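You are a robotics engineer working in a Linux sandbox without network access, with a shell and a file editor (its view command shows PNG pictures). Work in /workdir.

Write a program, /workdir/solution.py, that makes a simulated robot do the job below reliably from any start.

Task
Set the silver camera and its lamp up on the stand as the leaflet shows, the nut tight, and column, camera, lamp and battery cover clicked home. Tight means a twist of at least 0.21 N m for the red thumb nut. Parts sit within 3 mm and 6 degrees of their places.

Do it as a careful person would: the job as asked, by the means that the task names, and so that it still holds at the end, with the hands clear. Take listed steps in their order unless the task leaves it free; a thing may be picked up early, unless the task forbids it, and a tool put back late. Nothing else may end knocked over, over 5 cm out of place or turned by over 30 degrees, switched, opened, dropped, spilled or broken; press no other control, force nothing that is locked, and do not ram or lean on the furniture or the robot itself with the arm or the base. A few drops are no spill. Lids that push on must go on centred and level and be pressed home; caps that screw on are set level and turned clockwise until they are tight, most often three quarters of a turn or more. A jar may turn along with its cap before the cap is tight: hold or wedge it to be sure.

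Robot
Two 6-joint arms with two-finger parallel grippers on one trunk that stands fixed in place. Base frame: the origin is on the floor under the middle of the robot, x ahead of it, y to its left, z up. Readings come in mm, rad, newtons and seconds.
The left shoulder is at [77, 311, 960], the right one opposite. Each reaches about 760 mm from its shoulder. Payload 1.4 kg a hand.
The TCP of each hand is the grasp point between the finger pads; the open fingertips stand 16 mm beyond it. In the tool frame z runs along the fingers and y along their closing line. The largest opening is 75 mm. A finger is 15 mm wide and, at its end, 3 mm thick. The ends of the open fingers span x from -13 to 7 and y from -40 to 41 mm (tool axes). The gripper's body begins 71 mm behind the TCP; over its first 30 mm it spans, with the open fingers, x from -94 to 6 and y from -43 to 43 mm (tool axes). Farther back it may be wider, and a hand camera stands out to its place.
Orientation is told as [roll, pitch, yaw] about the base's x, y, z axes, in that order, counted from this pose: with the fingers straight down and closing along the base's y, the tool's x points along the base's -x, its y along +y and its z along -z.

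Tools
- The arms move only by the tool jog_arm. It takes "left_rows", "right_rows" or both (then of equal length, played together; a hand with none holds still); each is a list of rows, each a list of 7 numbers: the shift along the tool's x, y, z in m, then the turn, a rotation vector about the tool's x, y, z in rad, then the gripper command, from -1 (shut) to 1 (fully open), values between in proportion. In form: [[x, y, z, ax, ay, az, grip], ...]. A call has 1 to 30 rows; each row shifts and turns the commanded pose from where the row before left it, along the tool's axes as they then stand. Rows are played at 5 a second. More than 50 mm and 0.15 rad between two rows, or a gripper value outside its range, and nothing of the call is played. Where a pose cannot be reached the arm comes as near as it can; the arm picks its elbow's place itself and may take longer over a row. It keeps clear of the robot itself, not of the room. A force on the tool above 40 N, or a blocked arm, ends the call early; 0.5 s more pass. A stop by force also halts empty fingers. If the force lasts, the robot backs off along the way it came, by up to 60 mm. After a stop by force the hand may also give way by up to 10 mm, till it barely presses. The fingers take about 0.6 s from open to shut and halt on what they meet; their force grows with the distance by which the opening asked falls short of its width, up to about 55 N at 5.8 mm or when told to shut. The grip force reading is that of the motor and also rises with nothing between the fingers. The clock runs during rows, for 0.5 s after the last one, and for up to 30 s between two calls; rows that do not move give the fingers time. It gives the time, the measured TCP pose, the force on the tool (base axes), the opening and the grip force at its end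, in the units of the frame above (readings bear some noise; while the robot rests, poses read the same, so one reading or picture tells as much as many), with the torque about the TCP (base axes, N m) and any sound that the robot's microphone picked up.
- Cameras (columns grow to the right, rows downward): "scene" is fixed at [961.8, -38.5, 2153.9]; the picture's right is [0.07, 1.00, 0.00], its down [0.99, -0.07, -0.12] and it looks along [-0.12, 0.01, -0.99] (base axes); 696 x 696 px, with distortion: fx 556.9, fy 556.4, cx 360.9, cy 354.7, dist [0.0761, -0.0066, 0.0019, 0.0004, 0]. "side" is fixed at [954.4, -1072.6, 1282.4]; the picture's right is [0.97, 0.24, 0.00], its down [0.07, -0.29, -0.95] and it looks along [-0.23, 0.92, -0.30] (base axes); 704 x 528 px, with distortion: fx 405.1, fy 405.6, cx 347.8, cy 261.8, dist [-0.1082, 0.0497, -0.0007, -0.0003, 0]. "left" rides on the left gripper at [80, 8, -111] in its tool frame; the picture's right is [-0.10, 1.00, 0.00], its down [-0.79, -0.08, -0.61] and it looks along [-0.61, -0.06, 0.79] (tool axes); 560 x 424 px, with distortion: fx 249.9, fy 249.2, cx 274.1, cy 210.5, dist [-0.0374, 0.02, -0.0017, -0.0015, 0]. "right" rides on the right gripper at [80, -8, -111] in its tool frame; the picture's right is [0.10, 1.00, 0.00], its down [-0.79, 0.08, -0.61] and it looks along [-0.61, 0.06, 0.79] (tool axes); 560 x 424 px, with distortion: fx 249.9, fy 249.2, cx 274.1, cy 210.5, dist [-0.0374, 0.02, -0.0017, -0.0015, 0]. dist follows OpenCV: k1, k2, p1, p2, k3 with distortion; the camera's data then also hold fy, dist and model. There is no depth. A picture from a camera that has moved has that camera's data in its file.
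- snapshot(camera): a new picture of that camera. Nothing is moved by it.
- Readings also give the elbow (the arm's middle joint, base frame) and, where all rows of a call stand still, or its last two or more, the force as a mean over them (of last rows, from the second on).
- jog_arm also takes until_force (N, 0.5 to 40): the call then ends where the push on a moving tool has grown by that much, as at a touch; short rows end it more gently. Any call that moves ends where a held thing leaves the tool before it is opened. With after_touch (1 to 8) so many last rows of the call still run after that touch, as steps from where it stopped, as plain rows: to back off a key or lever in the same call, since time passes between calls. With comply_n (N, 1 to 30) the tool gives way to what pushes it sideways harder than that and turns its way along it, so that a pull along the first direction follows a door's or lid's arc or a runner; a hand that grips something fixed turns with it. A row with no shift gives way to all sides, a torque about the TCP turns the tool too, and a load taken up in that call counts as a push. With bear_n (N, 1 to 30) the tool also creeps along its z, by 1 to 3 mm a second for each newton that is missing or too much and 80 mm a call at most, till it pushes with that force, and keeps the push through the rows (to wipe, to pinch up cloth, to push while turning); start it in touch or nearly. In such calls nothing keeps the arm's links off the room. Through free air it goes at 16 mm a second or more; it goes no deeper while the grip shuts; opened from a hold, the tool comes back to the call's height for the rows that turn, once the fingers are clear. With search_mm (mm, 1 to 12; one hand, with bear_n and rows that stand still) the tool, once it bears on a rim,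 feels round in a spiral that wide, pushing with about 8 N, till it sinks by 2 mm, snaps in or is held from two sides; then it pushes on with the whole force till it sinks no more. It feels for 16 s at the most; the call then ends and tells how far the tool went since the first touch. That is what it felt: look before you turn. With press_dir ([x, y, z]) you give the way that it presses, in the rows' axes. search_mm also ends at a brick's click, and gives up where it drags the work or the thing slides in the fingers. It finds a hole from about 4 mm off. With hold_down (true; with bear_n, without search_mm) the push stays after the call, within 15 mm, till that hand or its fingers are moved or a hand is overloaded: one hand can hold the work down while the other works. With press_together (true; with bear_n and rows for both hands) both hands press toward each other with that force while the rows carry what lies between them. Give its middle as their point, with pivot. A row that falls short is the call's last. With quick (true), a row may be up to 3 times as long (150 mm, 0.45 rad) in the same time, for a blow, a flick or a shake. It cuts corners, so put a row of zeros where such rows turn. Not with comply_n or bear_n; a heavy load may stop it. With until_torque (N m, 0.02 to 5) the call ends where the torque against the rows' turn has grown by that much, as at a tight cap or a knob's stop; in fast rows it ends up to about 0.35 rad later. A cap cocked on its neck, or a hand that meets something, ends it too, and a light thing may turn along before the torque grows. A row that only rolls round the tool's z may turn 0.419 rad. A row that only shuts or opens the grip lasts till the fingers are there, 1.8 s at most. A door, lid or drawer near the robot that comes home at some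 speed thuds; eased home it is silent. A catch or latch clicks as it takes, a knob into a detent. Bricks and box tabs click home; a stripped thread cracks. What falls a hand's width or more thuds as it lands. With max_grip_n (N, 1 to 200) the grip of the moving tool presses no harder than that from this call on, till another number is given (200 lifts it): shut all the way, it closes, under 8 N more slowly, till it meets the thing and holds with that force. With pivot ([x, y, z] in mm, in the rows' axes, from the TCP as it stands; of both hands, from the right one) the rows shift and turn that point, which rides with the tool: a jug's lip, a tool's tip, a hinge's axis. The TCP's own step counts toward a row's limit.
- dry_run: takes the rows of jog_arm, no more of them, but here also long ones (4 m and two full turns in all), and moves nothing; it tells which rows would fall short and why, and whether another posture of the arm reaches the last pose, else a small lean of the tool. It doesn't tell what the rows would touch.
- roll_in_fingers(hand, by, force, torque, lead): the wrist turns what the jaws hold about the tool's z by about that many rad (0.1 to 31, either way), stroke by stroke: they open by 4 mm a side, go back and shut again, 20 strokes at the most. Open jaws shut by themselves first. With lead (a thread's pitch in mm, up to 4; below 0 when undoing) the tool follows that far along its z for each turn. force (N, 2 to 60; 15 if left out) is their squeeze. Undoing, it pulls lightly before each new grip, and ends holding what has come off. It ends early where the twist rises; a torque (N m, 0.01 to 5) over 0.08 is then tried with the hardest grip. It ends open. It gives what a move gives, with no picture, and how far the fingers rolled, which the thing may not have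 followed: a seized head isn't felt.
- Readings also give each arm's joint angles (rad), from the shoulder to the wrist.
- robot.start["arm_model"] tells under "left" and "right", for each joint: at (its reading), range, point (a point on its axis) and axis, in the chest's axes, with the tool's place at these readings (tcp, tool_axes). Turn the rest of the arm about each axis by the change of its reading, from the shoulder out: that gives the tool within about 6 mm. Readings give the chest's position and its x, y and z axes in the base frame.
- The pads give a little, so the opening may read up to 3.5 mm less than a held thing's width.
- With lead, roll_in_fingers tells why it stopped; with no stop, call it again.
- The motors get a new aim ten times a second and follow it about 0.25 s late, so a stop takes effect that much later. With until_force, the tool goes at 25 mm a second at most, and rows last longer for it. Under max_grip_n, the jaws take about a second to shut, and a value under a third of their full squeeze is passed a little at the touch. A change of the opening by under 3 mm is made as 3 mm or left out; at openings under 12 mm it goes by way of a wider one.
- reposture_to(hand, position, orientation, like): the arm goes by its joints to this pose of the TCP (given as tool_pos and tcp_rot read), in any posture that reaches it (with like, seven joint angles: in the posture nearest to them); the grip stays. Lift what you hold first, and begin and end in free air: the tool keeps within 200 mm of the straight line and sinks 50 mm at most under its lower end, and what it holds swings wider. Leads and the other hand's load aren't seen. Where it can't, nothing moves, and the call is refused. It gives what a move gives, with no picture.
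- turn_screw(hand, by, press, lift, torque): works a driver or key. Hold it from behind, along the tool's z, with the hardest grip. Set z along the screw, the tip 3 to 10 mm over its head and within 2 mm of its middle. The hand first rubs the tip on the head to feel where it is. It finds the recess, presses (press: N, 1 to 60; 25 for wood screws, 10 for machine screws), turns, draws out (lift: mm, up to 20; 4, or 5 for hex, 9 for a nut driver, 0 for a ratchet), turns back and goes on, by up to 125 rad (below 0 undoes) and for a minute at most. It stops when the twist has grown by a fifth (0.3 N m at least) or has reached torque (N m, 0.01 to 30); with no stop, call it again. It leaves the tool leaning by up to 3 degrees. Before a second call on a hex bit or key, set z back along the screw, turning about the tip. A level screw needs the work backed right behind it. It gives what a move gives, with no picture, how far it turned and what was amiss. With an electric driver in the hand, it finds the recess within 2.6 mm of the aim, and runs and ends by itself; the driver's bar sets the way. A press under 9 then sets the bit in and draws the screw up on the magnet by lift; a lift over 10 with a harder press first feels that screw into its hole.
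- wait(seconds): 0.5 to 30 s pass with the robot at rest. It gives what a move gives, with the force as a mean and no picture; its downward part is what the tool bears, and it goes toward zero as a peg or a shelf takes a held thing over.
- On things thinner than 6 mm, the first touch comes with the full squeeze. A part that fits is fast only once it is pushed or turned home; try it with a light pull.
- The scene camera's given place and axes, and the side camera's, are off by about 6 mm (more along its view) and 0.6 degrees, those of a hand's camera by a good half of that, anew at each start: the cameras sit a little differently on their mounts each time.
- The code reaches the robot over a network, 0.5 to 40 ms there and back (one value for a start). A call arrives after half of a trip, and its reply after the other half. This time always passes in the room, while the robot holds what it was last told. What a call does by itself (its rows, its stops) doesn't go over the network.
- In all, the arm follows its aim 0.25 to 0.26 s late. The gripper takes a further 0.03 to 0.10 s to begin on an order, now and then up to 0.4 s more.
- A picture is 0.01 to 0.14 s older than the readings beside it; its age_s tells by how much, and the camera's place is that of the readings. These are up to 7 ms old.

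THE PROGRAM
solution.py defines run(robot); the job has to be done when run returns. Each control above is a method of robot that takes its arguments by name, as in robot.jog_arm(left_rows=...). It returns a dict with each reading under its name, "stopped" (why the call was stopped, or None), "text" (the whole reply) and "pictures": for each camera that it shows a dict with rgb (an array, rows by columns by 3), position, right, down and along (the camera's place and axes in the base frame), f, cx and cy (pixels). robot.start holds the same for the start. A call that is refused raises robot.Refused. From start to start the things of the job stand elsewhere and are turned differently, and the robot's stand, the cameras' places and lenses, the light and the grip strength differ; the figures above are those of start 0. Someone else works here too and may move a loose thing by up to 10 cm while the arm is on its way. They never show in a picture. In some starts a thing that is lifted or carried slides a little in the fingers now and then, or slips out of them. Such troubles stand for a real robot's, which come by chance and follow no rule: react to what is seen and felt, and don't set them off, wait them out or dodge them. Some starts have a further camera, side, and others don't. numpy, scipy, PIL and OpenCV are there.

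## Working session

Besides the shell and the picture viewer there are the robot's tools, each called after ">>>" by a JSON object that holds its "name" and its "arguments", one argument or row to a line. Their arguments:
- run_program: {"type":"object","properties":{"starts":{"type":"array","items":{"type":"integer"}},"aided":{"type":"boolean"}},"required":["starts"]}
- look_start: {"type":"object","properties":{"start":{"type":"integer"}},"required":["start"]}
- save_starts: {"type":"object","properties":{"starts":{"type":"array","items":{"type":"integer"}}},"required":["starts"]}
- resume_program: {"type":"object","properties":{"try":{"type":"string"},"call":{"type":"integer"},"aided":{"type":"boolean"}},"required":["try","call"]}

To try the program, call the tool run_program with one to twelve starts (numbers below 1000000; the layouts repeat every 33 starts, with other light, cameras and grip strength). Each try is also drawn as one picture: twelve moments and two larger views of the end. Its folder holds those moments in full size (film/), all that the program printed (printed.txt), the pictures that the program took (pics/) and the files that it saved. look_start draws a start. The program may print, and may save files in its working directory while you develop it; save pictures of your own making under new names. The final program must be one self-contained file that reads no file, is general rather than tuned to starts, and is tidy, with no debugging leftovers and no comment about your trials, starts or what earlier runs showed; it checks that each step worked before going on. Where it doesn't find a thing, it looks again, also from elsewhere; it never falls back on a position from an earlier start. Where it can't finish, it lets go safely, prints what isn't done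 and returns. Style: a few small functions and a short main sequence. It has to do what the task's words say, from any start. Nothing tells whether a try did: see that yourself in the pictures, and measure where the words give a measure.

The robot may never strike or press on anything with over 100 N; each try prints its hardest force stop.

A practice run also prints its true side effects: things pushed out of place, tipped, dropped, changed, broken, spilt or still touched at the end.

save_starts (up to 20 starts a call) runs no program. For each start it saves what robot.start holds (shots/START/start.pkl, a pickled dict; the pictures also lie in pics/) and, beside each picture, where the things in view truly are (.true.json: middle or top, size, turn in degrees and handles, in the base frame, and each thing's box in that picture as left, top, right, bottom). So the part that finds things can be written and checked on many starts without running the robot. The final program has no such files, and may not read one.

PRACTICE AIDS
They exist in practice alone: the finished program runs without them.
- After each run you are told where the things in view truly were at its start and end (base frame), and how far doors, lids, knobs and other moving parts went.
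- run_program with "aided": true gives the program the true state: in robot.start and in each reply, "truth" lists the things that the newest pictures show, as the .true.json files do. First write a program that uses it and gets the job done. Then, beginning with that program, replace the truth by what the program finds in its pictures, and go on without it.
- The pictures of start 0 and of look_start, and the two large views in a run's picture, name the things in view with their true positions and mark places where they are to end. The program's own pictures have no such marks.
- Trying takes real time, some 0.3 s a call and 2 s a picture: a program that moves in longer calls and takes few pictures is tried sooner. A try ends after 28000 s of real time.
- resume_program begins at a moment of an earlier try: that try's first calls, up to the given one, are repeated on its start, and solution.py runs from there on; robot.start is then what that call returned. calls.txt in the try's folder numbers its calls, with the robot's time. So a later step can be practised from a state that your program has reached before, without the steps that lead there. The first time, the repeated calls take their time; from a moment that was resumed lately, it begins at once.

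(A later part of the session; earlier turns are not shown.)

View /workdir/runs/068_start132/film.png

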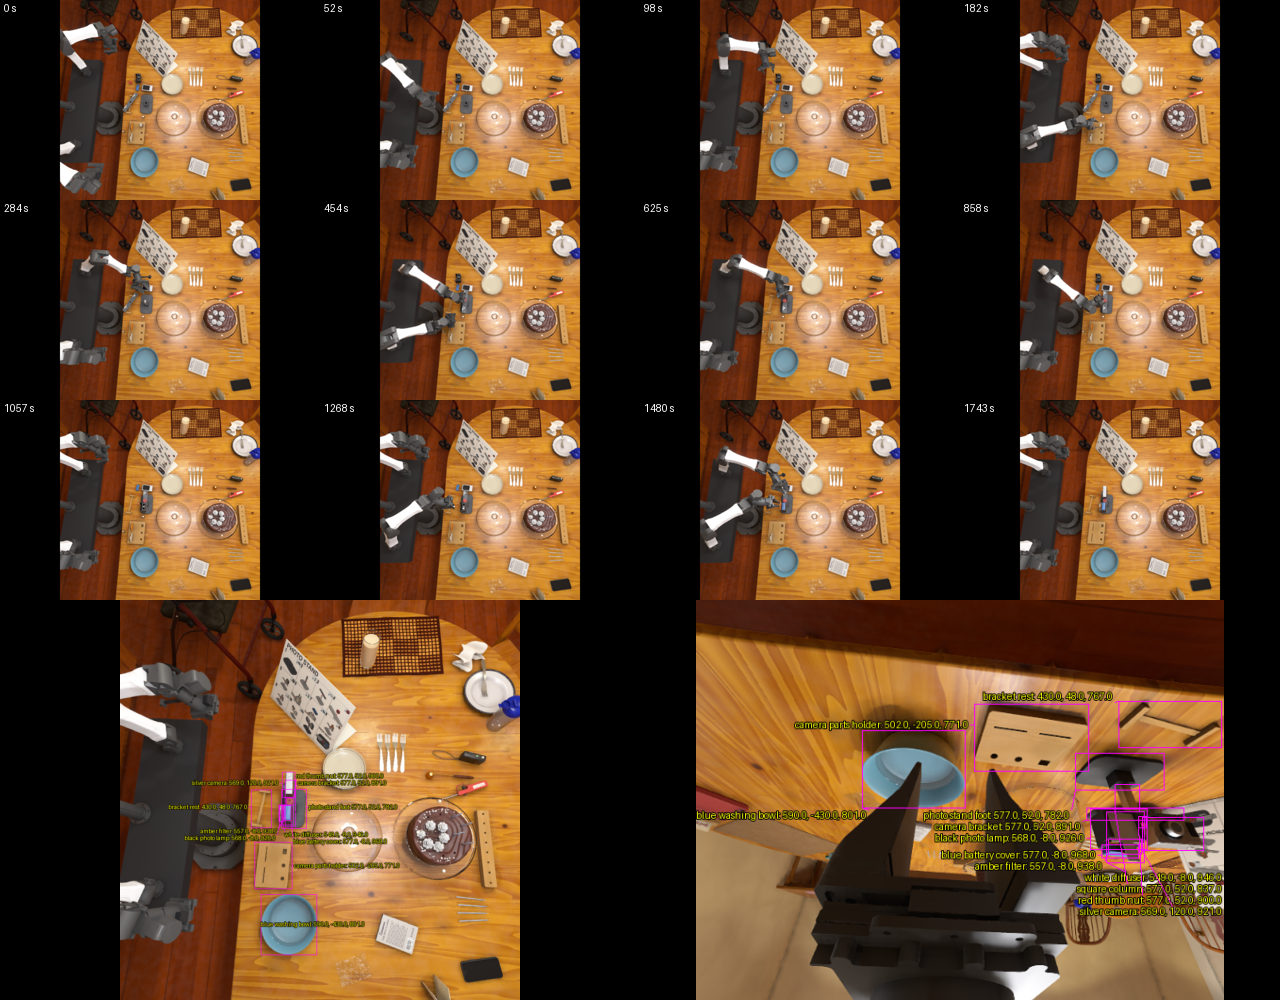

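```bash
cd /workdir && ls runs/068_start132 && ls runs/068_start132/pics | wc -l && sed -n 1,200p runs/068_start132/calls.txt | cut -c1-150 | head -220; cat m.py
```

```text
calls.txt
film
film.png
pics
printed.txt
solution.py
354
1 0.6 s snapshot
2 8.1 s reposture_to
3 11.5 s jog_arm
4 12.2 s reposture_to
5 15.6 s jog_arm
6 15.6 s snapshot
7 31.5 s reposture_to
8 36.6 s jog_arm
9 36.7 s snapshot
10 39.4 s reposture_to
11 44.5 s jog_arm
12 44.6 s snapshot
13 47.4 s reposture_to
14 51.5 s jog_arm
15 51.6 s snapshot
16 57.1 s reposture_to
17 62.3 s jog_arm
18 63.0 s reposture_to
19 67.0 s jog_arm
20 67.0 s snapshot
21 68.6 s reposture_to
22 72.8 s jog_arm
23 72.8 s snapshot
24 76.4 s reposture_to
25 80.9 s jog_arm
26 81.7 s reposture_to
27 86.4 s jog_arm
28 86.4 s snapshot
29 97.8 s reposture_to
30 101.5 s jog_arm
31 101.5 s snapshot
32 109.7 s reposture_to
33 115.0 s jog_arm
34 115.8 s reposture_to
35 120.5 s jog_arm
36 120.6 s snapshot
37 125.4 s reposture_to
38 129.9 s jog_arm
39 130.7 s reposture_to
40 136.7 s jog_arm
41 136.7 s snapshot
42 141.8 s reposture_to
43 148.4 s jog_arm
44 149.1 s jog_arm
45 149.1 s snapshot
46 163.4 s reposture_to
47 170.0 s jog_arm
48 171.6 s jog_arm
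49 172.3 s reposture_to
50 179.1 s jog_arm
51 179.9 s jog_arm
52 179.9 s snapshot
53 182.2 s jog_arm
54 182.2 s snapshot
55 183.6 s jog_arm
56 185.2 s jog_arm
57 186.1 s jog_arm
58 187.7 s jog_arm
59 189.0 s jog_arm
60 191.3 s jog_arm
61 191.4 s snapshot
62 192.5 s reposture_to
63 198.1 s jog_arm
64 198.1 s snapshot
65 199.4 s reposture_to
66 205.0 s jog_arm
67 205.0 s snapshot
68 205.8 s snapshot
69 207.2 s jog_arm
70 208.1 s jog_arm
71 209.1 s jog_arm
72 210.2 s jog_arm
73 211.1 s jog_arm
74 212.1 s jog_arm
75 213.2 s jog_arm
76 214.3 s jog_arm
77 215.3 s jog_arm
78 216.2 s jog_arm
79 216.2 s snapshot
80 216.9 s snapshot
81 218.3 s jog_arm
82 219.6 s jog_arm
83 221.2 s jog_arm
84 222.1 s jog_arm
85 223.0 s jog_arm
86 224.0 s jog_arm
87 224.0 s snapshot
88 224.6 s snapshot
89 225.9 s jog_arm
90 226.9 s jog_arm
91 228.2 s jog_arm
92 229.5 s jog_arm
93 231.3 s jog_arm
94 232.2 s reposture_to
95 235.3 s jog_arm
96 235.4 s snapshot
97 236.1 s snapshot
98 237.6 s jog_arm
99 238.6 s jog_arm
100 239.5 s jog_arm
101 240.6 s jog_arm
102 241.6 s jog_arm
103 242.5 s jog_arm
104 242.5 s snapshot
105 243.1 s snapshot
106 244.5 s jog_arm
107 245.5 s jog_arm
108 246.4 s jog_arm
109 247.3 s jog_arm
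110 248.3 s jog_arm
111 249.2 s jog_arm
112 250.5 s jog_arm
113 251.9 s jog_arm
114 252.8 s jog_arm
115 253.8 s jog_arm
116 254.8 s jog_arm
117 254.8 s snapshot
118 255.7 s snapshot
119 257.1 s jog_arm
120 258.0 s jog_arm
121 259.0 s jog_arm
122 259.9 s jog_arm
123 260.9 s jog_arm
124 262.2 s jog_arm
125 263.5 s jog_arm
126 264.7 s jog_arm
127 266.0 s jog_arm
128 267.3 s jog_arm
129 270.3 s jog_arm
130 271.2 s jog_arm
131 272.8 s jog_arm
132 274.5 s jog_arm
133 274.5 s snapshot
134 275.1 s snapshot
135 277.4 s reposture_to
136 284.1 s jog_arm
137 285.9 s jog_arm
138 287.4 s jog_arm
139 288.1 s reposture_to
140 294.9 s jog_arm
141 301.4 s jog_arm
142 301.4 s snapshot
143 303.6 s jog_arm
144 304.5 s jog_arm
145 304.6 s snapshot
146 306.3 s jog_arm
147 307.3 s jog_arm
148 308.2 s jog_arm
149 309.7 s jog_arm
150 311.3 s jog_arm
151 313.6 s jog_arm
152 313.6 s snapshot
153 314.9 s reposture_to
154 321.5 s jog_arm
155 325.0 s jog_arm
156 325.0 s snapshot
157 327.1 s jog_arm
158 327.8 s reposture_to
159 334.0 s jog_arm
160 334.0 s snapshot
161 335.9 s jog_arm
162 335.9 s snapshot
163 337.9 s jog_arm
164 338.8 s jog_arm
165 339.8 s jog_arm
166 341.3 s jog_arm
167 342.8 s jog_arm
168 344.6 s jog_arm
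169 344.6 s snapshot
170 345.8 s reposture_to
171 352.3 s jog_arm
172 354.6 s jog_arm
173 355.4 s reposture_to
174 362.0 s jog_arm
175 363.9 s jog_arm
176 364.0 s snapshot
177 365.5 s reposture_to
178 370.3 s jog_arm
179 370.3 s snapshot
180 371.2 s snapshot
181 373.0 s jog_arm
182 373.9 s jog_arm
183 374.9 s jog_arm
184 376.2 s jog_arm
185 377.1 s jog_arm
186 378.1 s jog_arm
187 379.4 s jog_arm
188 380.3 s jog_arm
189 381.3 s jog_arm
190 381.3 s snapshot
191 381.7 s snapshot
192 383.4 s jog_arm
193 384.3 s jog_arm
194 385.3 s jog_arm
195 386.6 s jog_arm
196 387.9 s jog_arm
197 389.1 s jog_arm
198 390.2 s jog_arm
199 391.4 s jog_arm
200 391.4 s snapshot
import sys,cv2,numpy as np,glob
# m.py RUN n1 n2 ... : montage of debug pictures
d=sorted(glob.glob('/workdir/runs/'+sys.argv[1]+'*'))[-1]; ims=[]
for a in sys.argv[2:]:
    n,*c=a.split(':'); im=cv2.imread(d+'/o%03d.jpg'%int(n))
    if c: x,y,w=map(int,c[0].split(',')); im=im[max(y-w*3//8,0):max(y-w*3//8,0)+w*3//4,max(x-w//2,0):max(x-w//2,0)+w]
    im=cv2.resize(im,(640,484),interpolation=cv2.INTER_AREA); cv2.putText(im,n,(5,25),0,.8,(0,255,255),2); ims.append(im)
k=2 if len(ims) in(2,4) else min(3,len(ims))
while len(ims)%k: ims.append(ims[0]*0)
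cv2.imwrite('/workdir/v/a.png',np.vstack([np.hstack(ims[i:i+k]) for i in range(0,len(ims),k)]))
```

```bash
cd /workdir && ls runs/068_start132/film; ls runs/068_start132/pics | grep png | sed -n 1,50p | tr '\n' ' '; cat runs/068_start132/printed.txt; rm -f v/a.png; python - <<'E'
import cv2,glob,numpy as np
fs=sorted(glob.glob('/workdir/runs/068_start132/film/*scene*.*g')) or sorted(glob.glob('/workdir/runs/068_start132/film/*.*g'))
ims=[]
for f in fs[:12]:
    im=cv2.imread(f); print(f,im.shape)
    c=im[260:440,190:370]; c=cv2.resize(c,(360,360),interpolation=cv2.INTER_CUBIC); cv2.putText(c,f.split('/')[-1],(5,20),0,.5,(0,255,255),1); ims.append(c)
while len(ims)%4: ims.append(ims[0]*0)
cv2.imwrite('/workdir/v/a.png',np.vstack([np.hstack(ims[i:i+4]) for i in range(0,len(ims),4)]))
E
```

```text
00_0s.png
01_52s.png
02_98s.png
03_182s.png
04_284s.png
05_454s.png
06_625s.png
07_858s.png
08_1057s.png
09_1268s.png
10_1480s.png
11_1743s.png
000_left.png 000_right.png 000_scene.png 000_side.png 001_scene.png 008_scene.png 013_left.png 017_left.png 021_left.png 028_right.png 032_right.png 039_left.png 043_left.png 050_right.png 057_left.png 062_left.png 071_right.png 074_right.png 081_right.png 085_right.png 089_left.png 090_right.png 1010_left.png 1011_right.png 102_left.png 1031_left.png 1032_right.png 1039_left.png 103_right.png 1041_left.png 1047_left.png 1050_left.png 1054_right.png 1057_right.png 1064_right.png 1071_right.png 1074_left.png 1075_right.png 1086_left.png 1087_right.png 1102_left.png 1103_right.png 110_left.png 1110_left.png 1112_left.png 111_right.png 1126_left.png 120_left.png 121_right.png 129_left.png Trouble: the battery is not seen where it was.
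The camera and its lamp are set up.
/workdir/runs/068_start132/film/00_0s.png (400, 640, 3)
/workdir/runs/068_start132/film/01_52s.png (400, 640, 3)
/workdir/runs/068_start132/film/02_98s.png (400, 640, 3)
/workdir/runs/068_start132/film/03_182s.png (400, 640, 3)
/workdir/runs/068_start132/film/04_284s.png (400, 640, 3)
/workdir/runs/068_start132/film/05_454s.png (400, 640, 3)
/workdir/runs/068_start132/film/06_625s.png (400, 640, 3)
/workdir/runs/068_start132/film/07_858s.png (400, 640, 3)
/workdir/runs/068_start132/film/08_1057s.png (400, 640, 3)
/workdir/runs/068_start132/film/09_1268s.png (400, 640, 3)
/workdir/runs/068_start132/film/10_1480s.png (400, 640, 3)
/workdir/runs/068_start132/film/11_1743s.png (400, 640, 3)
```

View /workdir/v/a.png

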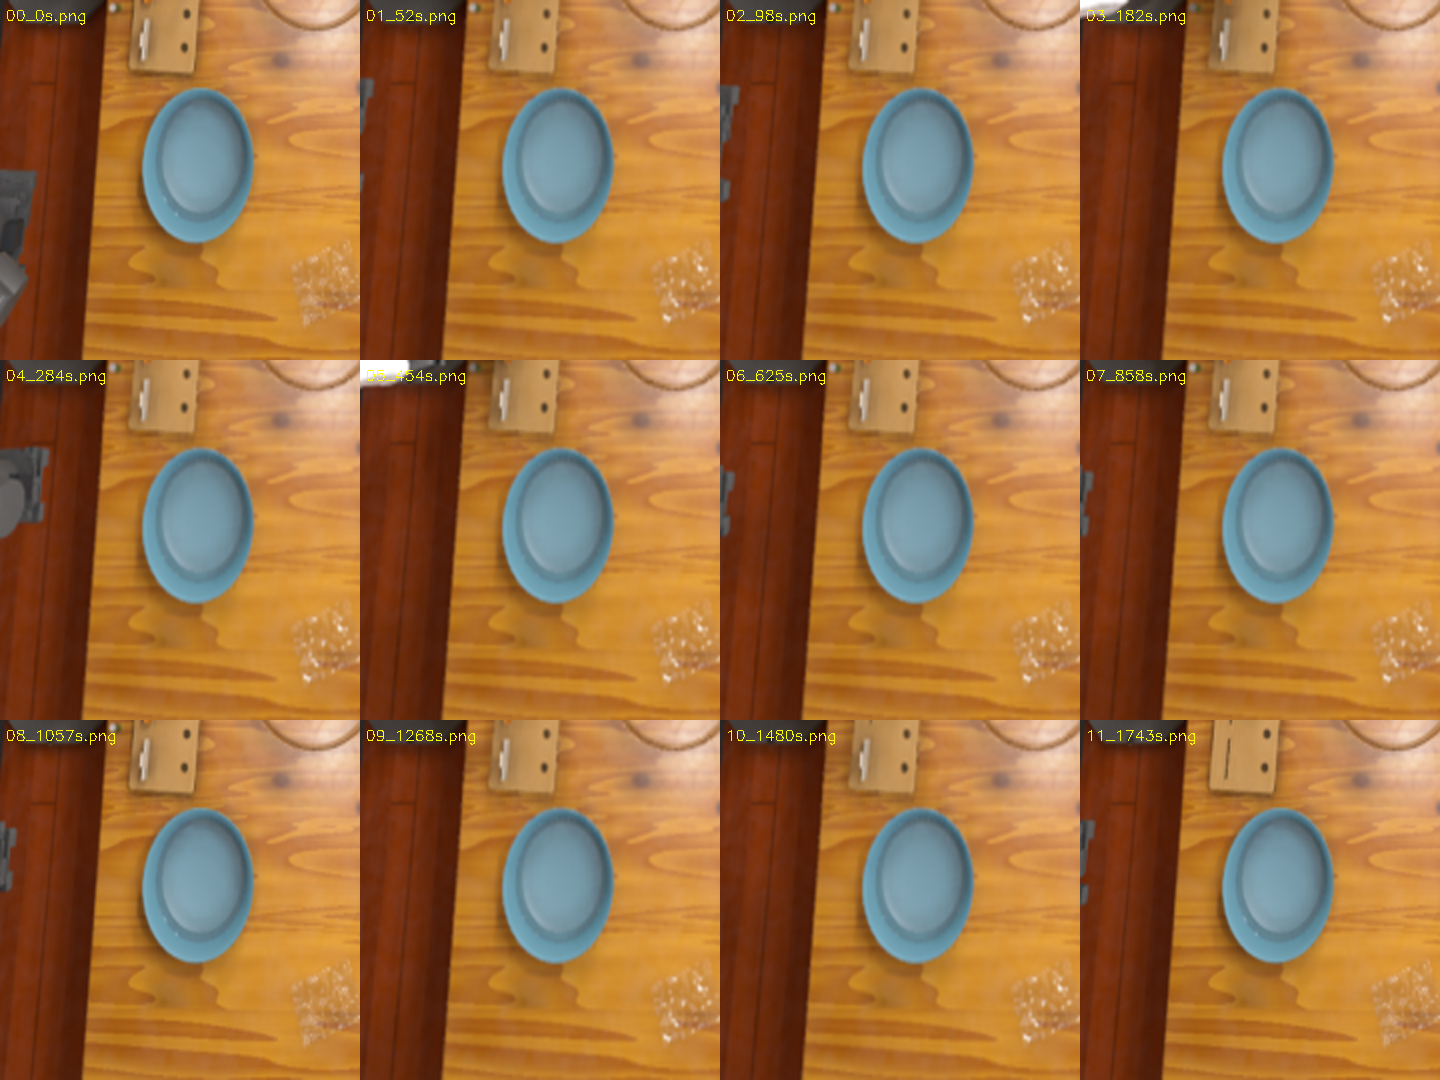

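```bash
cd /workdir && rm -f v/a.png; python - <<'E'
import cv2,glob,numpy as np
fs=sorted(glob.glob('/workdir/runs/068_start132/film/*.*g'))
ims=[]
for f in fs[:12]:
    im=cv2.imread(f)
    c=im[140:260,230:350]; c=cv2.resize(c,(360,360),interpolation=cv2.INTER_CUBIC); cv2.putText(c,f.split('/')[-1],(5,20),0,.5,(0,255,255),1); ims.append(c)
while len(ims)%4: ims.append(ims[0]*0)
cv2.imwrite('/workdir/v/a.png',np.vstack([np.hstack(ims[i:i+4]) for i in range(0,len(ims),4)]))
E
ls runs/068_start132/pics | grep png | sort -n | tr '\n' ' '
```

```text
000_left.png 000_right.png 000_scene.png 000_side.png 001_scene.png 008_scene.png 013_left.png 017_left.png 021_left.png 028_right.png 032_right.png 039_left.png 043_left.png 050_right.png 057_left.png 062_left.png 071_right.png 074_right.png 081_right.png 085_right.png 089_left.png 090_right.png 102_left.png 103_right.png 110_left.png 111_right.png 120_left.png 121_right.png 129_left.png 130_right.png 143_left.png 144_right.png 160_left.png 161_right.png 171_left.png 174_left.png 181_left.png 186_left.png 190_right.png 192_right.png 200_right.png 208_right.png 211_left.png 212_right.png 223_left.png 224_right.png 233_left.png 234_right.png 240_left.png 241_right.png 249_left.png 252_left.png 260_left.png 264_left.png 267_right.png 268_left.png 274_right.png 276_left.png 294_right.png 295_left.png 302_left.png 304_left.png 318_left.png 333_left.png 348_left.png 363_left.png 377_left.png 392_left.png 408_left.png 424_left.png 439_left.png 453_left.png 468_left.png 482_left.png 497_left.png 511_left.png 529_left.png 543_left.png 558_left.png 572_left.png 587_left.png 601_left.png 616_left.png 630_left.png 647_left.png 663_left.png 665_left.png 672_left.png 676_left.png 681_right.png 682_left.png 691_right.png 692_left.png 708_right.png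 709_left.png 716_scene.png 719_left.png 723_left.png 728_right.png 733_left.png 738_left.png 741_left.png 748_left.png 750_left.png 753_right.png 754_left.png 767_right.png 768_left.png 781_right.png 782_left.png 788_left.png 789_left.png 793_scene.png 796_right.png 801_left.png 806_right.png 811_right.png 813_right.png 818_right.png 822_right.png 825_left.png 826_right.png 838_left.png 839_right.png 854_left.png 855_right.png 862_left.png 866_left.png 874_left.png 878_left.png 882_right.png 884_right.png 891_right.png 896_right.png 899_left.png 900_right.png 906_left.png 907_right.png 917_left.png 918_right.png 924_right.png 926_right.png 932_right.png 936_right.png 939_left.png 940_right.png 957_left.png 958_right.png 975_left.png 976_right.png 983_right.png 985_right.png 990_right.png 994_right.png 997_left.png 998_right.png 1010_left.png 1011_right.png 1031_left.png 1032_right.png 1039_left.png 1041_left.png 1047_left.png 1050_left.png 1054_right.png 1057_right.png 1064_right.png 1071_right.png 1074_left.png 1075_right.png 1086_left.png 1087_right.png 1102_left.png 1103_right.png 1110_left.png 1112_left.png 1126_left.png 
```

View /workdir/v/a.png

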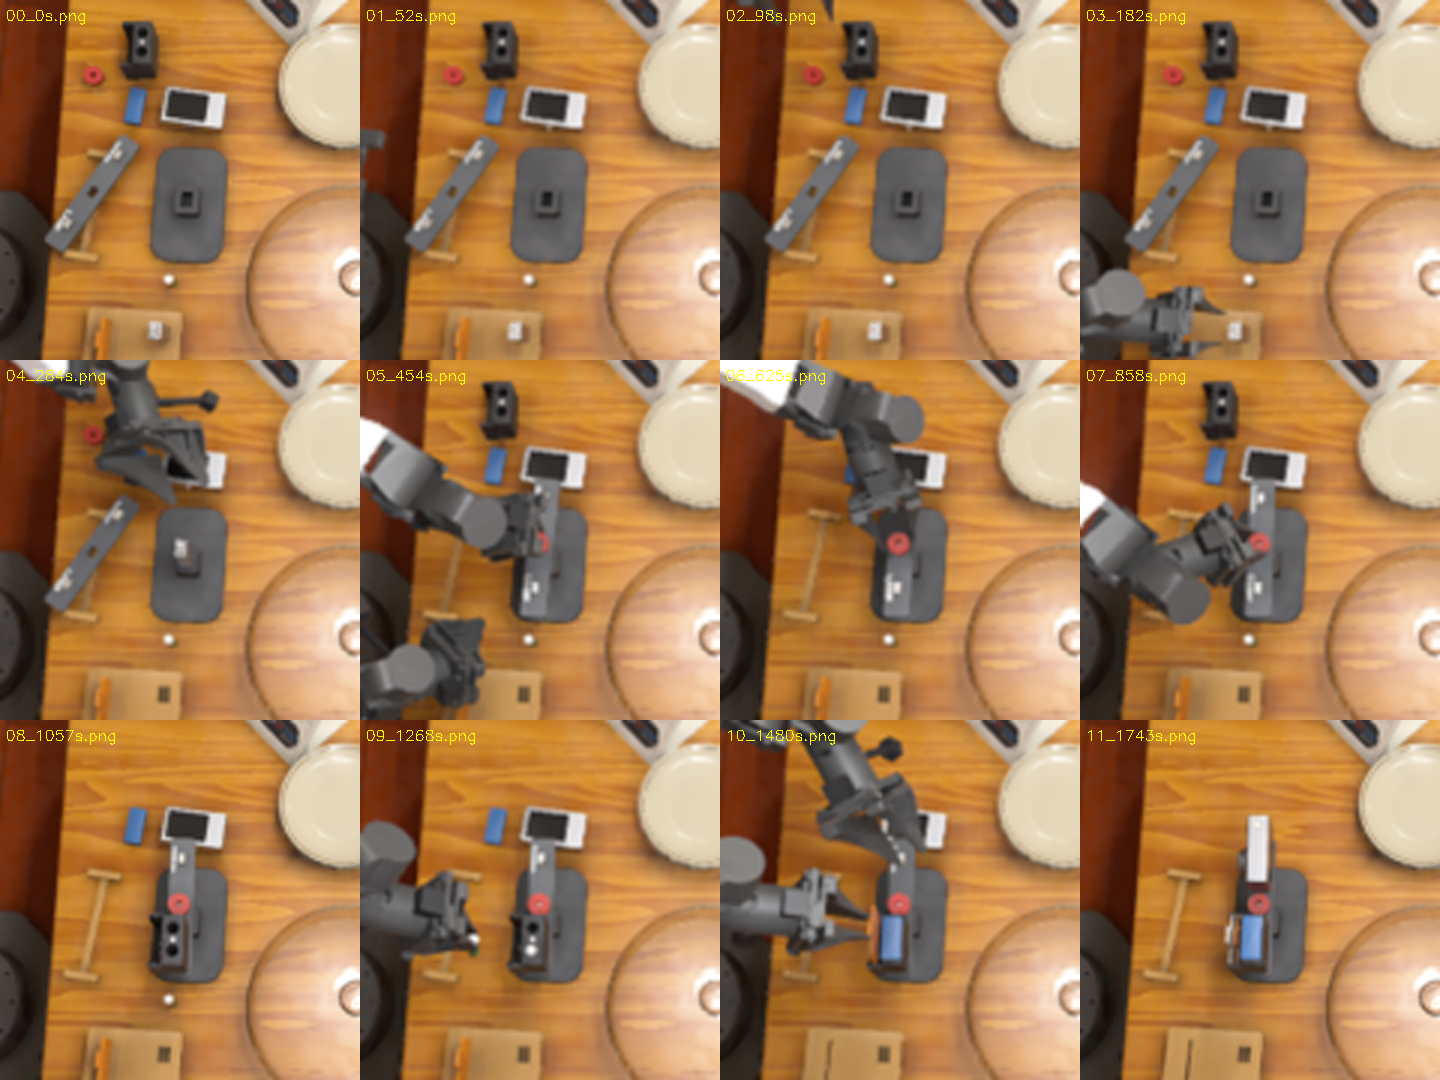

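>>> {"name": "run_program", "arguments": {
  "starts": [134,135,136,137,138,139]
}}

```text
start 134: the program ran to its end; ended at 2748 s after 1391 calls; force stops 0; side effects: none; picture: runs/069_start134/film.png
truly, at the start (base frame, mm): photo stand foot middle [582.0, -101.0, 782.0], turned -96.0 degrees; camera bracket middle [465.0, -43.0, 779.0], turned 90.0 degrees; green battery middle [407.0, -302.0, 785.0], turned 118.0 degrees; green battery middle [631.0, -340.0, 785.0], turned -120.0 degrees; amber filter middle [473.0, -309.0, 807.0], turned -93.0 degrees; white diffuser middle [472.0, -399.0, 816.0], turned -93.0 degrees; square column middle [555.0, -298.0, 831.0], turned -93.0 degrees; red thumb nut middle [407.0, 147.0, 768.0], turned 25.0 degrees; silver camera middle [579.0, 78.0, 782.0], turned -68.0 degrees; black photo lamp middle [494.0, 125.0, 795.0], turned -90.0 degrees; blue battery cover middle [469.0, 45.0, 767.0], turned 30.0 degrees; photo stand leaflet middle [655.0, 378.0, 893.0], turned -48.0 degrees; camera parts holder middle [507.0, -356.0, 771.0], turned -93.0 degrees; blue washing bowl middle [590.0, -580.0, 801.0], turned 0.0 degrees
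truly, at the end (base frame, mm): photo stand foot middle [581.0, -101.0, 782.0], turned -96.0 degrees; camera bracket middle [582.0, -101.0, 891.0], turned -97.0 degrees; green battery middle [576.0, -146.0, 944.0], turned -120.0 degrees; green battery middle [572.0, -176.0, 944.0], turned -41.0 degrees; amber filter middle [554.0, -159.0, 938.0], turned -98.0 degrees; white diffuser middle [547.0, -157.0, 946.0], turned -98.0 degrees; square column middle [581.0, -101.0, 837.0], turned -96.0 degrees; red thumb nut middle [581.0, -101.0, 900.0], turned -59.0 degrees; silver camera middle [583.0, -33.0, 921.0], turned -98.0 degrees; black photo lamp middle [565.0, -160.0, 926.0], turned -98.0 degrees; blue battery cover middle [574.0, -161.0, 968.0], turned -98.0 degrees; camera parts holder middle [507.0, -356.0, 771.0], turned -93.0 degrees; bracket rest middle [434.0, -115.0, 767.0], turned -85.0 degrees; photo stand leaflet middle [655.0, 378.0, 893.0], turned -48.0 degrees
Trouble: the bracket is not seen where it was.
Trouble: the battery is not seen where it was.
Trouble: the battery is not found.
Trouble: the battery is not seen where it was.
The camera and its lamp are set up.

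start 135: the program ran to its end; ended at 1477 s after 918 calls; force stops 0; side effects: none; picture: runs/069_start135/film.png
truly, at the start (base frame, mm): photo stand foot middle [473.0, -109.0, 782.0], turned -75.0 degrees; camera bracket middle [349.0, -84.0, 782.0], turned -93.0 degrees; green battery middle [287.0, -112.0, 785.0], turned 62.0 degrees; green battery middle [521.0, -266.0, 785.0], turned -113.0 degrees; amber filter middle [348.0, -289.0, 807.0], turned -85.0 degrees; white diffuser middle [358.0, -379.0, 816.0], turned -85.0 degrees; square column middle [428.0, -268.0, 831.0], turned -85.0 degrees; red thumb nut middle [298.0, 138.0, 768.0], turned 57.0 degrees; silver camera middle [520.0, 62.0, 790.0], turned -90.0 degrees; black photo lamp middle [418.0, 98.0, 784.0], turned 52.0 degrees; blue battery cover middle [320.0, 231.0, 766.0], turned -85.0 degrees; bracket rest middle [349.0, -84.0, 767.0], turned -93.0 degrees; camera parts holder middle [387.0, -331.0, 771.0], turned -85.0 degrees; glass cake dome middle [720.0, -230.0, 862.0], turned 0.0 degrees; blue washing bowl middle [490.0, -580.0, 801.0], turned 0.0 degrees
truly, at the end (base frame, mm): photo stand foot middle [472.0, -109.0, 782.0], turned -75.0 degrees; camera bracket middle [472.0, -110.0, 891.0], turned -73.0 degrees; green battery middle [485.0, -153.0, 944.0], turned 28.0 degrees; green battery middle [494.0, -181.0, 944.0], turned -127.0 degrees; amber filter middle [471.0, -173.0, 938.0], turned -73.0 degrees; white diffuser middle [463.0, -175.0, 946.0], turned -73.0 degrees; square column middle [472.0, -109.0, 837.0], turned -75.0 degrees; red thumb nut middle [472.0, -110.0, 900.0], turned -3.0 degrees; silver camera middle [446.0, -46.0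, 921.0], turned -74.0 degrees; black photo lamp middle [481.0, -170.0, 926.0], turned -73.0 degrees; blue battery cover middle [490.0, -167.0, 968.0], turned -74.0 degrees; camera parts holder middle [387.0, -331.0, 771.0], turned -85.0 degrees; photo stand leaflet middle [558.0, 382.0, 893.0], turned -49.0 degrees; bracket rest middle [349.0, -84.0, 767.0], turned -93.0 degrees; blue washing bowl middle [490.0, -580.0, 801.0], turned 0.0 degrees
Trouble: the battery is not seen where it was.
The camera and its lamp are set up.

start 136: the program ran to its end; ended at 1756 s after 1126 calls; force stops 0; side effects: none; picture: runs/069_start136/film.png
truly, at the start (base frame, mm): photo stand foot middle [555.0, 42.0, 782.0], turned -93.0 degrees; camera bracket middle [397.0, 122.0, 768.0], turned -87.0 degrees; green battery middle [449.0, -291.0, 785.0], turned 54.0 degrees; green battery middle [462.0, -27.0, 785.0], turned -132.0 degrees; amber filter middle [451.0, -120.0, 807.0], turned -90.0 degrees; white diffuser middle [454.0, -210.0, 816.0], turned -90.0 degrees; square column middle [533.0, -106.0, 831.0], turned -90.0 degrees; red thumb nut middle [425.0, 267.0, 768.0], turned -94.0 degrees; silver camera middle [612.0, 229.0, 782.0], turned 124.0 degrees; black photo lamp middle [514.0, 255.0, 784.0], turned -93.0 degrees; blue battery cover middle [412.0, 404.0, 766.0], turned -94.0 degrees; blue washing bowl middle [590.0, -430.0, 801.0], turned 0.0 degrees; camera parts holder middle [487.0, -166.0, 771.0], turned -90.0 degrees; photo stand leaflet middle [655.0, 528.0, 893.0], turned -48.0 degrees
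truly, at the end (base frame, mm): photo stand foot middle [555.0, 42.0, 782.0], turned -93.0 degrees; camera bracket middle [555.0, 42.0, 891.0], turned -91.0 degrees; green battery middle [554.0, -3.0, 944.0], turned 77.0 degrees; green battery middle [553.0, -33.0, 944.0], turned -80.0 degrees; amber filter middle [534.0, -18.0, 938.0], turned -92.0 degrees; white diffuser middle [526.0, -18.0, 946.0], turned -91.0 degrees; square column middle [555.0, 42.0, 837.0], turned -93.0 degrees; red thumb nut middle [555.0, 42.0, 900.0], turned 149.0 degrees; silver camera middle [549.0, 110.0, 921.0], turned -91.0 degrees; black photo lamp middle [545.0, -18.0, 926.0], turned -91.0 degrees; blue battery cover middle [554.0, -18.0, 968.0], turned 89.0 degrees; camera parts holder middle [487.0, -165.0, 771.0], turned -90.0 degrees; blue washing bowl middle [590.0, -430.0, 801.0], turned 0.0 degrees; bracket rest middle [442.0, 86.0, 767.0], turned -92.0 degrees
The camera and its lamp are set up.

start 137: the program ran to its end; ended at 1712 s after 1092 calls; force stops 0; side effects: none; picture: runs/069_start137/film.png
truly, at the start (base frame, mm): photo stand foot middle [588.0, 41.0, 782.0], turned -96.0 degrees; camera bracket middle [430.0, 60.0, 782.0], turned -89.0 degrees; green battery middle [423.0, -334.0, 785.0], turned -82.0 degrees; green battery middle [397.0, -174.0, 785.0], turned -1.0 degrees; amber filter middle [470.0, -136.0, 807.0], turned -81.0 degrees; white diffuser middle [487.0, -224.0, 816.0], turned -81.0 degrees; square column middle [548.0, -108.0, 831.0], turned -81.0 degrees; red thumb nut middle [420.0, 234.0, 768.0], turned -126.0 degrees; silver camera middle [611.0, 251.0, 782.0], turned -179.0 degrees; black photo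 lamp middle [506.0, 244.0, 784.0], turned 74.0 degrees; blue battery cover middle [398.0, 368.0, 766.0], turned 117.0 degrees; bracket rest middle [430.0, 60.0, 767.0], turned -89.0 degrees; blue washing bowl middle [590.0, -430.0, 801.0], turned 0.0 degrees; camera parts holder middle [513.0, -174.0, 771.0], turned -81.0 degrees
truly, at the end (base frame, mm): photo stand foot middle [588.0, 41.0, 782.0], turned -96.0 degrees; camera bracket middle [588.0, 41.0, 891.0], turned -94.0 degrees; green battery middle [582.0, -34.0, 944.0], turned 4.0 degrees; green battery middle [585.0, -4.0, 944.0], turned -58.0 degrees; amber filter middle [564.0, -17.0, 938.0], turned -95.0 degrees; white diffuser middle [556.0, -17.0, 946.0], turned -95.0 degrees; square column middle [588.0, 41.0, 837.0], turned -96.0 degrees; red thumb nut middle [588.0, 41.0, 900.0], turned 156.0 degrees; silver camera middle [586.0, 109.0, 921.0], turned -95.0 degrees; black photo lamp middle [575.0, -18.0, 926.0], turned -95.0 degrees; blue battery cover middle [584.0, -19.0, 968.0], turned -93.0 degrees; camera parts holder middle [512.0, -175.0, 771.0], turned -81.0 degrees; blue washing bowl middle [590.0, -430.0, 801.0], turned 0.0 degrees
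Trouble: the column does not go in.
The camera and its lamp are set up.

start 138: the program ran to its end; ended at 1634 s after 976 calls; force stops 0; side effects: none; picture: runs/069_start138/film.png
truly, at the start (base frame, mm): photo stand foot middle [403.0, 43.0, 782.0], turned 77.0 degrees; camera bracket middle [258.0, 47.0, 782.0], turned 85.0 degrees; green battery middle [484.0, -277.0, 785.0], turned -78.0 degrees; green battery middle [429.0, -232.0, 785.0], turned -21.0 degrees; amber filter middle [290.0, -124.0, 807.0], turned -90.0 degrees; white diffuser middle [293.0, -214.0, 816.0], turned -90.0 degrees; square column middle [372.0, -109.0, 831.0], turned -90.0 degrees; red thumb nut middle [332.0, 187.0, 768.0], turned -165.0 degrees; silver camera middle [466.0, 209.0, 782.0], turned 119.0 degrees; black photo lamp middle [347.0, 282.0, 795.0], turned -87.0 degrees; blue battery cover middle [263.0, 260.0, 766.0], turned 146.0 degrees; bracket rest middle [271.0, 56.0, 767.0], turned -93.0 degrees; blue washing bowl middle [440.0, -430.0, 801.0], turned 0.0 degrees; camera parts holder middle [326.0, -169.0, 771.0], turned -90.0 degrees; side plate middle [660.0, 240.0, 789.0], turned -25.0 degrees; side plate middle [660.0, 240.0, 782.0], turned 2.0 degrees
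truly, at the end (base frame, mm): photo stand foot middle [403.0, 43.0, 782.0], turned 77.0 degrees; camera bracket middle [403.0, 43.0, 891.0], turned -102.0 degrees; green battery middle [394.0, -1.0, 944.0], turned 1.0 degrees; green battery middle [387.0, -30.0, 944.0], turned -85.0 degrees; amber filter middle [371.0, -12.0, 938.0], turned -102.0 degrees; white diffuser middle [363.0, -10.0, 946.0], turned -102.0 degrees; square column middle [403.0, 43.0, 837.0], turned -104.0 degrees; red thumb nut middle [403.0, 43.0, 900.0], turned 108.0 degrees; silver camera middle [410.0, 111.0, 921.0], turned -103.0 degrees; black photo lamp middle [382.0, -14.0, 926.0], turned -102.0 degrees; blue battery cover middle [391.0, -16.0, 968.0], turned 78.0 degrees; blue washing bowl middle [440.0, -430.0, 801.0], turned 0.0 degrees; camera parts holder middle [326.0, -169.0, 771.0], turned -90.0 degrees; photo stand leaflet middle [505.0, 528.0, 893.0], turned -48.0 degrees; bracket rest middle [271.0, 56.0, 767.0], turned -93.0 degrees
The camera and its lamp are set up.

start 139: the program ran to its end; ended at 1840 s after 1103 calls; force stops 3, the hardest at 40 N; side effects: none; picture: runs/069_start139/film.png
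truly, at the start (base frame, mm): photo stand foot middle [516.0, 20.0, 782.0], turned -102.0 degrees; camera bracket middle [362.0, 30.0, 777.0], turned -86.0 degrees; green battery middle [369.0, -352.0, 785.0], turned 103.0 degrees; green battery middle [330.0, -126.0, 785.0], turned 140.0 degrees; amber filter middle [419.0, -169.0, 807.0], turned -86.0 degrees; white diffuser middle [428.0, -258.0, 816.0], turned -86.0 degrees; square column middle [499.0, -148.0, 831.0], turned -86.0 degrees; red thumb nut middle [339.0, 200.0, 768.0], turned -138.0 degrees; silver camera middle [544.0, 203.0, 782.0], turned 0.0 degrees; black photo lamp middle [432.0, 216.0, 795.0], turned -117.0 degrees; blue battery cover middle [352.0, 280.0, 766.0], turned 107.0 degrees; bracket rest middle [398.0, 35.0, 767.0], turned -86.0 degrees; blue washing bowl middle [540.0, -480.0, 801.0], turned 0.0 degrees; camera parts holder middle [458.0, -211.0, 771.0], turned -86.0 degrees
truly, at the end (base frame, mm): photo stand foot middle [516.0, 20.0, 782.0], turned -102.0 degrees; camera bracket middle [515.0, 20.0, 891.0], turned -101.0 degrees; green battery middle [501.0, -54.0, 944.0], turned -158.0 degrees; green battery middle [507.0, -25.0, 944.0], turned 39.0 degrees; amber filter middle [484.0, -36.0, 938.0], turned -101.0 degrees; white diffuser middle [476.0, -33.0, 946.0], turned -102.0 degrees; square column middle [516.0, 20.0, 837.0], turned -103.0 degrees; red thumb nut middle [516.0, 20.0, 900.0], turned 137.0 degrees; silver camera middle [522.0, 88.0, 921.0], turned -103.0 degrees; black photo lamp middle [495.0, -37.0, 926.0], turned -101.0 degrees; blue battery cover middle [504.0, -39.0, 968.0], turned 78.0 degrees; camera parts holder middle [458.0, -211.0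, 771.0], turned -86.0 degrees; blue washing bowl middle [540.0, -480.0, 801.0], turned 0.0 degrees; photo stand leaflet middle [605.0, 478.0, 893.0], turned -48.0 degrees; bracket rest middle [398.0, 35.0, 767.0], turned -87.0 degrees
Trouble: the bracket cannot be brought to its place as it lay.
Trouble: the bracket cannot be brought to its place as it lay.
Trouble: the bracket cannot be brought to its place as it lay.
Trouble: the fingers do not get round the bracket.
Trouble: the bracket cannot be brought to its place as it lay.
The camera and its lamp are set up.
```

View /workdir/runs/069_start139/film.png

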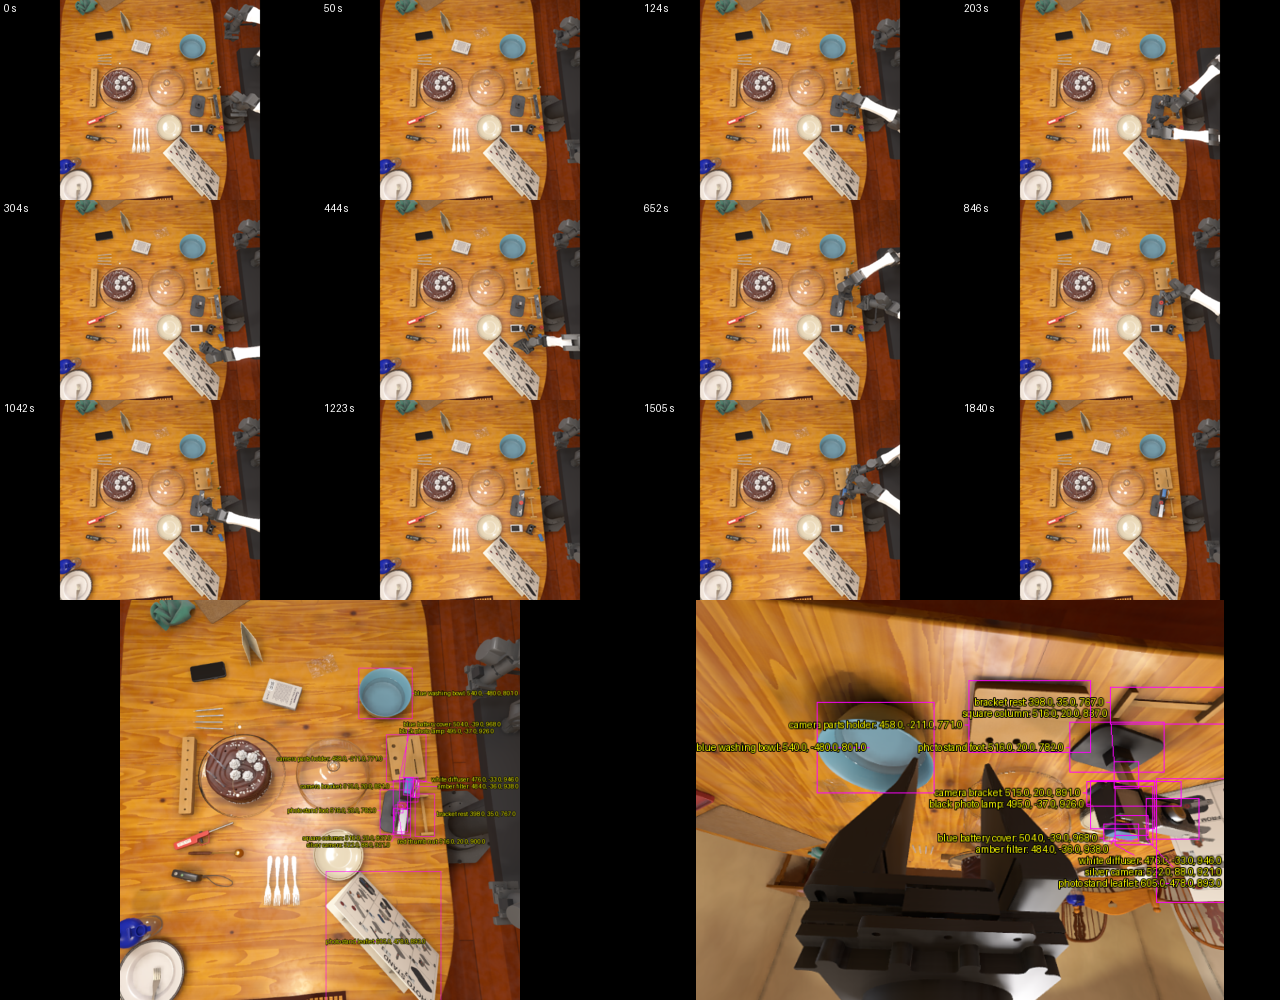

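View /workdir/runs/069_start138/film.png

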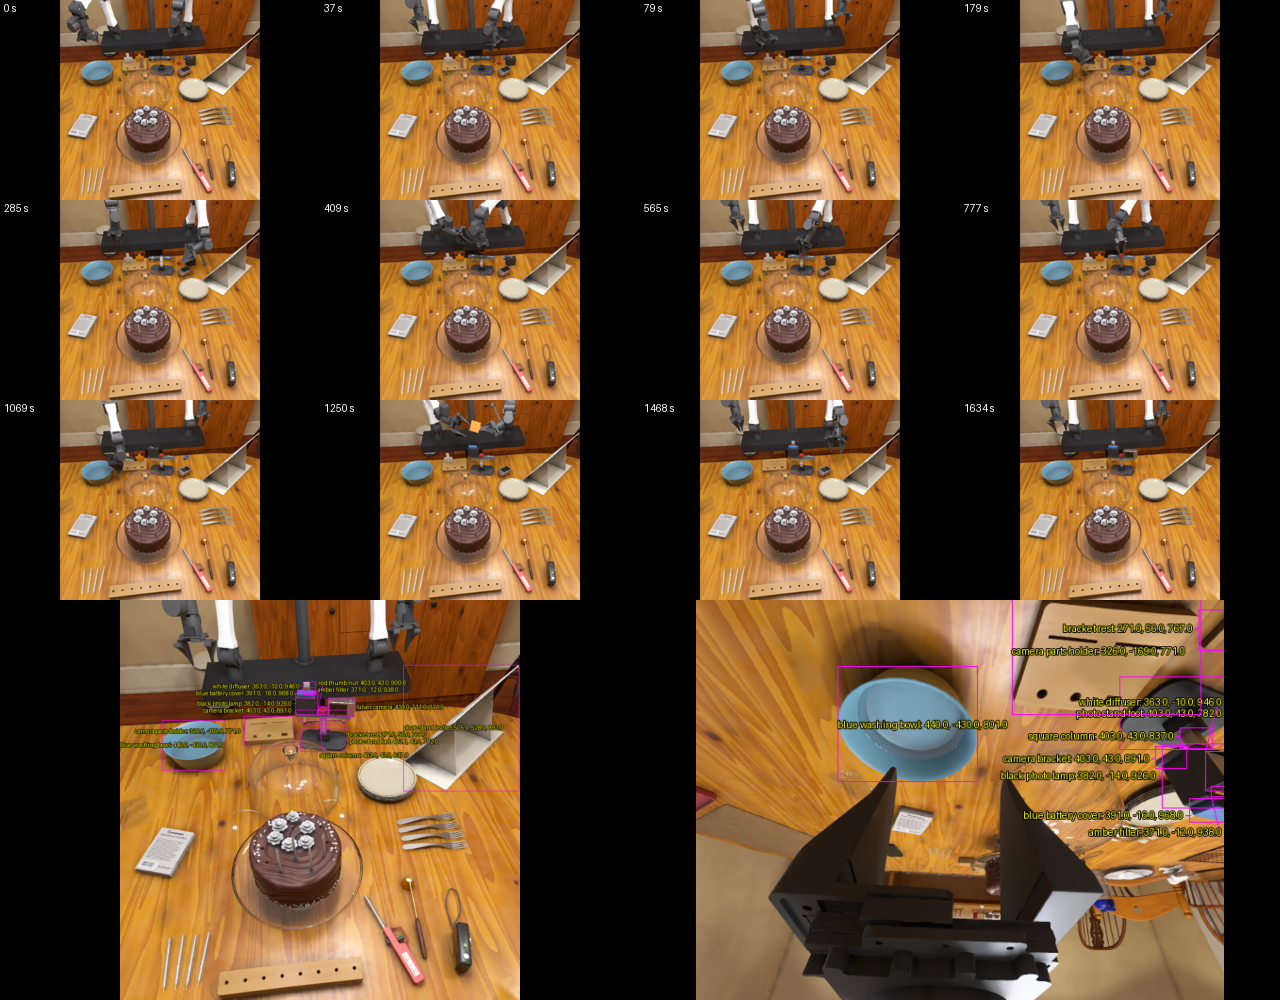

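```bash
cd /workdir && cp solution.py good_069.py && grep -n -i -E "stop|force" runs/069_start139/calls.txt | head; sed -n 130,260p runs/069_start139/calls.txt | awk '{printf "%s:%s:%s ", $1,$2,substr($4,1,4)} END{print ""}'; ls runs/069_start139/pics | grep png | sort -n | head -90 | tr '\n' ' '; wc -l src/*.py
```

```text
130:297.0:repo 131:303.6:jog_ 132:304.5:jog_ 133:304.5:snap 134:305.9:repo 135:311.1:jog_ 136:311.1:snap 137:318.8:repo 138:323.7:jog_ 139:323.7:snap 140:332.3:repo 141:337.6:jog_ 142:337.7:snap 143:338.8:repo 144:343.1:jog_ 145:343.1:snap 146:344.5:repo 147:349.4:jog_ 148:349.4:snap 149:357.6:repo 150:361.1:jog_ 151:361.1:snap 152:369.1:repo 153:375.3:jog_ 154:375.3:snap 155:382.9:repo 156:388.2:jog_ 157:388.2:snap 158:389.4:repo 159:393.8:jog_ 160:393.8:snap 161:395.1:repo 162:400.2:jog_ 163:400.2:snap 164:408.2:repo 165:411.7:jog_ 166:411.7:snap 167:420.0:jog_ 168:420.7:repo 169:427.4:jog_ 170:429.9:jog_ 171:429.9:snap 172:432.1:jog_ 173:433.0:jog_ 174:433.0:snap 175:435.2:jog_ 176:436.1:jog_ 177:437.1:jog_ 178:438.0:jog_ 179:438.9:jog_ 180:439.9:jog_ 181:441.8:jog_ 182:441.9:snap 183:444.0:jog_ 184:444.9:jog_ 185:445.8:jog_ 186:445.8:snap 187:447.1:jog_ 188:448.0:jog_ 189:449.6:jog_ 190:450.5:jog_ 191:451.5:jog_ 192:452.5:jog_ 193:453.4:jog_ 194:454.3:jog_ 195:456.2:jog_ 196:456.2:snap 197:458.2:jog_ 198:459.3:jog_ 199:460.2:jog_ 200:460.2:snap 201:462.1:jog_ 202:463.1:jog_ 203:464.0:jog_ 204:464.9:jog_ 205:465.8:jog_ 206:466.7:jog_ 207:468.5:jog_ 208:469.2:repo 209:475.8:jog_ 210:478.1:jog_ 211:478.1:snap 212:481.9:repo 213:488.1:jog_ 214:488.1:snap 215:489.1:repo 216:494.6:jog_ 217:494.6:snap 218:496.2:repo 219:500.5:jog_ 220:500.5:snap 221:501.6:repo 222:506.3:jog_ 223:506.3:snap 224:514.5:repo 225:520.1:jog_ 226:520.1:snap 227:528.0:repo 228:533.2:jog_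 229:533.2:snap 230:534.8:repo 231:539.6:jog_ 232:539.6:snap 233:541.2:repo 234:546.4:jog_ 235:547.1:repo 236:552.3:jog_ 237:552.3:snap 238:553.7:repo 239:558.9:jog_ 240:559.6:repo 241:565.5:jog_ 242:565.5:snap 243:566.7:repo 244:573.1:jog_ 245:573.1:snap 246:587.7:repo 247:592.1:jog_ 248:593.6:jog_ 249:594.3:repo 250:600.8:jog_ 251:600.8:snap 252:603.3:jog_ 253:603.3:snap 254:605.1:jog_ 255:607.6:jog_ 256:608.9:jog_ 257:611.2:jog_ 258:611.2:snap 259:612.5:repo 260:619.4:jog_ 
000_left.png 000_right.png 000_scene.png 000_side.png 001_scene.png 008_scene.png 013_left.png 017_left.png 024_right.png 029_right.png 035_left.png 042_right.png 049_left.png 053_left.png 061_right.png 065_right.png 074_right.png 078_right.png 081_left.png 082_right.png 095_left.png 096_right.png 113_left.png 114_right.png 130_left.png 131_right.png 139_left.png 141_left.png 152_scene.png 155_left.png 160_left.png 163_left.png 167_scene.png 170_left.png 174_left.png 177_left.png 180_left.png 184_scene.png 187_left.png 190_left.png 194_left.png 197_left.png 203_left.png 206_left.png 214_left.png 219_left.png 229_left.png 233_left.png 245_scene.png 248_left.png 251_left.png 254_left.png 258_left.png 261_scene.png 264_left.png 267_left.png 273_right.png 278_left.png 281_left.png 288_right.png 290_right.png 295_right.png 300_right.png 303_left.png 304_right.png 318_left.png 319_right.png 328_left.png 329_right.png 335_left.png 339_left.png 350_left.png 355_left.png 358_right.png 359_left.png 367_right.png 368_left.png 382_right.png 383_left.png 389_left.png 392_left.png 407_left.png 421_left.png 435_left.png 450_left.png 468_left.png 485_left.png 502_left.png 516_left.png 532_left.png    186 src/a_geom.py
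    39 src/b_hand.py
   198 src/c_vision.py
   134 src/d_parts.py
    88 src/e_chain.py
    73 src/f_belief.py
   186 src/g_arm.py
   150 src/h_find.py
   176 src/i_world.py
   161 src/j_space.py
    90 src/k_grasp.py
   202 src/l_moves.py
   171 src/m_survey.py
   237 src/n_route.py
   329 src/o_fit.py
    49 src/p_main.py
  2469 total
```

>>> {"name": "look_start", "arguments": {
  "start": 138
}}

```text
time_s: 0.0
left_tool_pos: [292.1, 162.5, 977.7]
left_tcp_rot: [-0.01, 0.004, -0.007]
left_wrist_force: [0.0, 0.5, -0.2]
left_wrist_torque: [-0.05, 0.0, 0.02]
left_gripper_width: 75.1
left_finger_force: 0.1
left_joint angles: [0.457, 0.138, 0.0, 1.689, 1.314, 1.56, 0.45]
left_elbow: [110.0, 275.0, 1222.0]
right_tool_pos: [265.0, -459.2, 975.4]
right_tcp_rot: [0.002, 0.014, -0.014]
right_wrist_force: [0.0, -0.4, -0.2]
right_wrist_torque: [-0.02, -0.01, 0.01]
right_gripper_width: 75.1
right_finger_force: 0.1
right_joint angles: [-0.567, 0.103, 0.0, 1.738, 1.314, 1.576, -0.555]
right_elbow: [99.9, -324.9, 1222.9]
chest position: [-0.1, 0.0, 960.0]
chest axes: [[1.0, 0.0, 0.0], [0.0, 1.0, 0.0], [0.0, 0.0, 1.0]]
pictures: runs/070_start138/pics/000_scene.png, runs/070_start138/pics/000_right.png, runs/070_start138/pics/000_left.png, runs/070_start138/pics/000_side.png
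```

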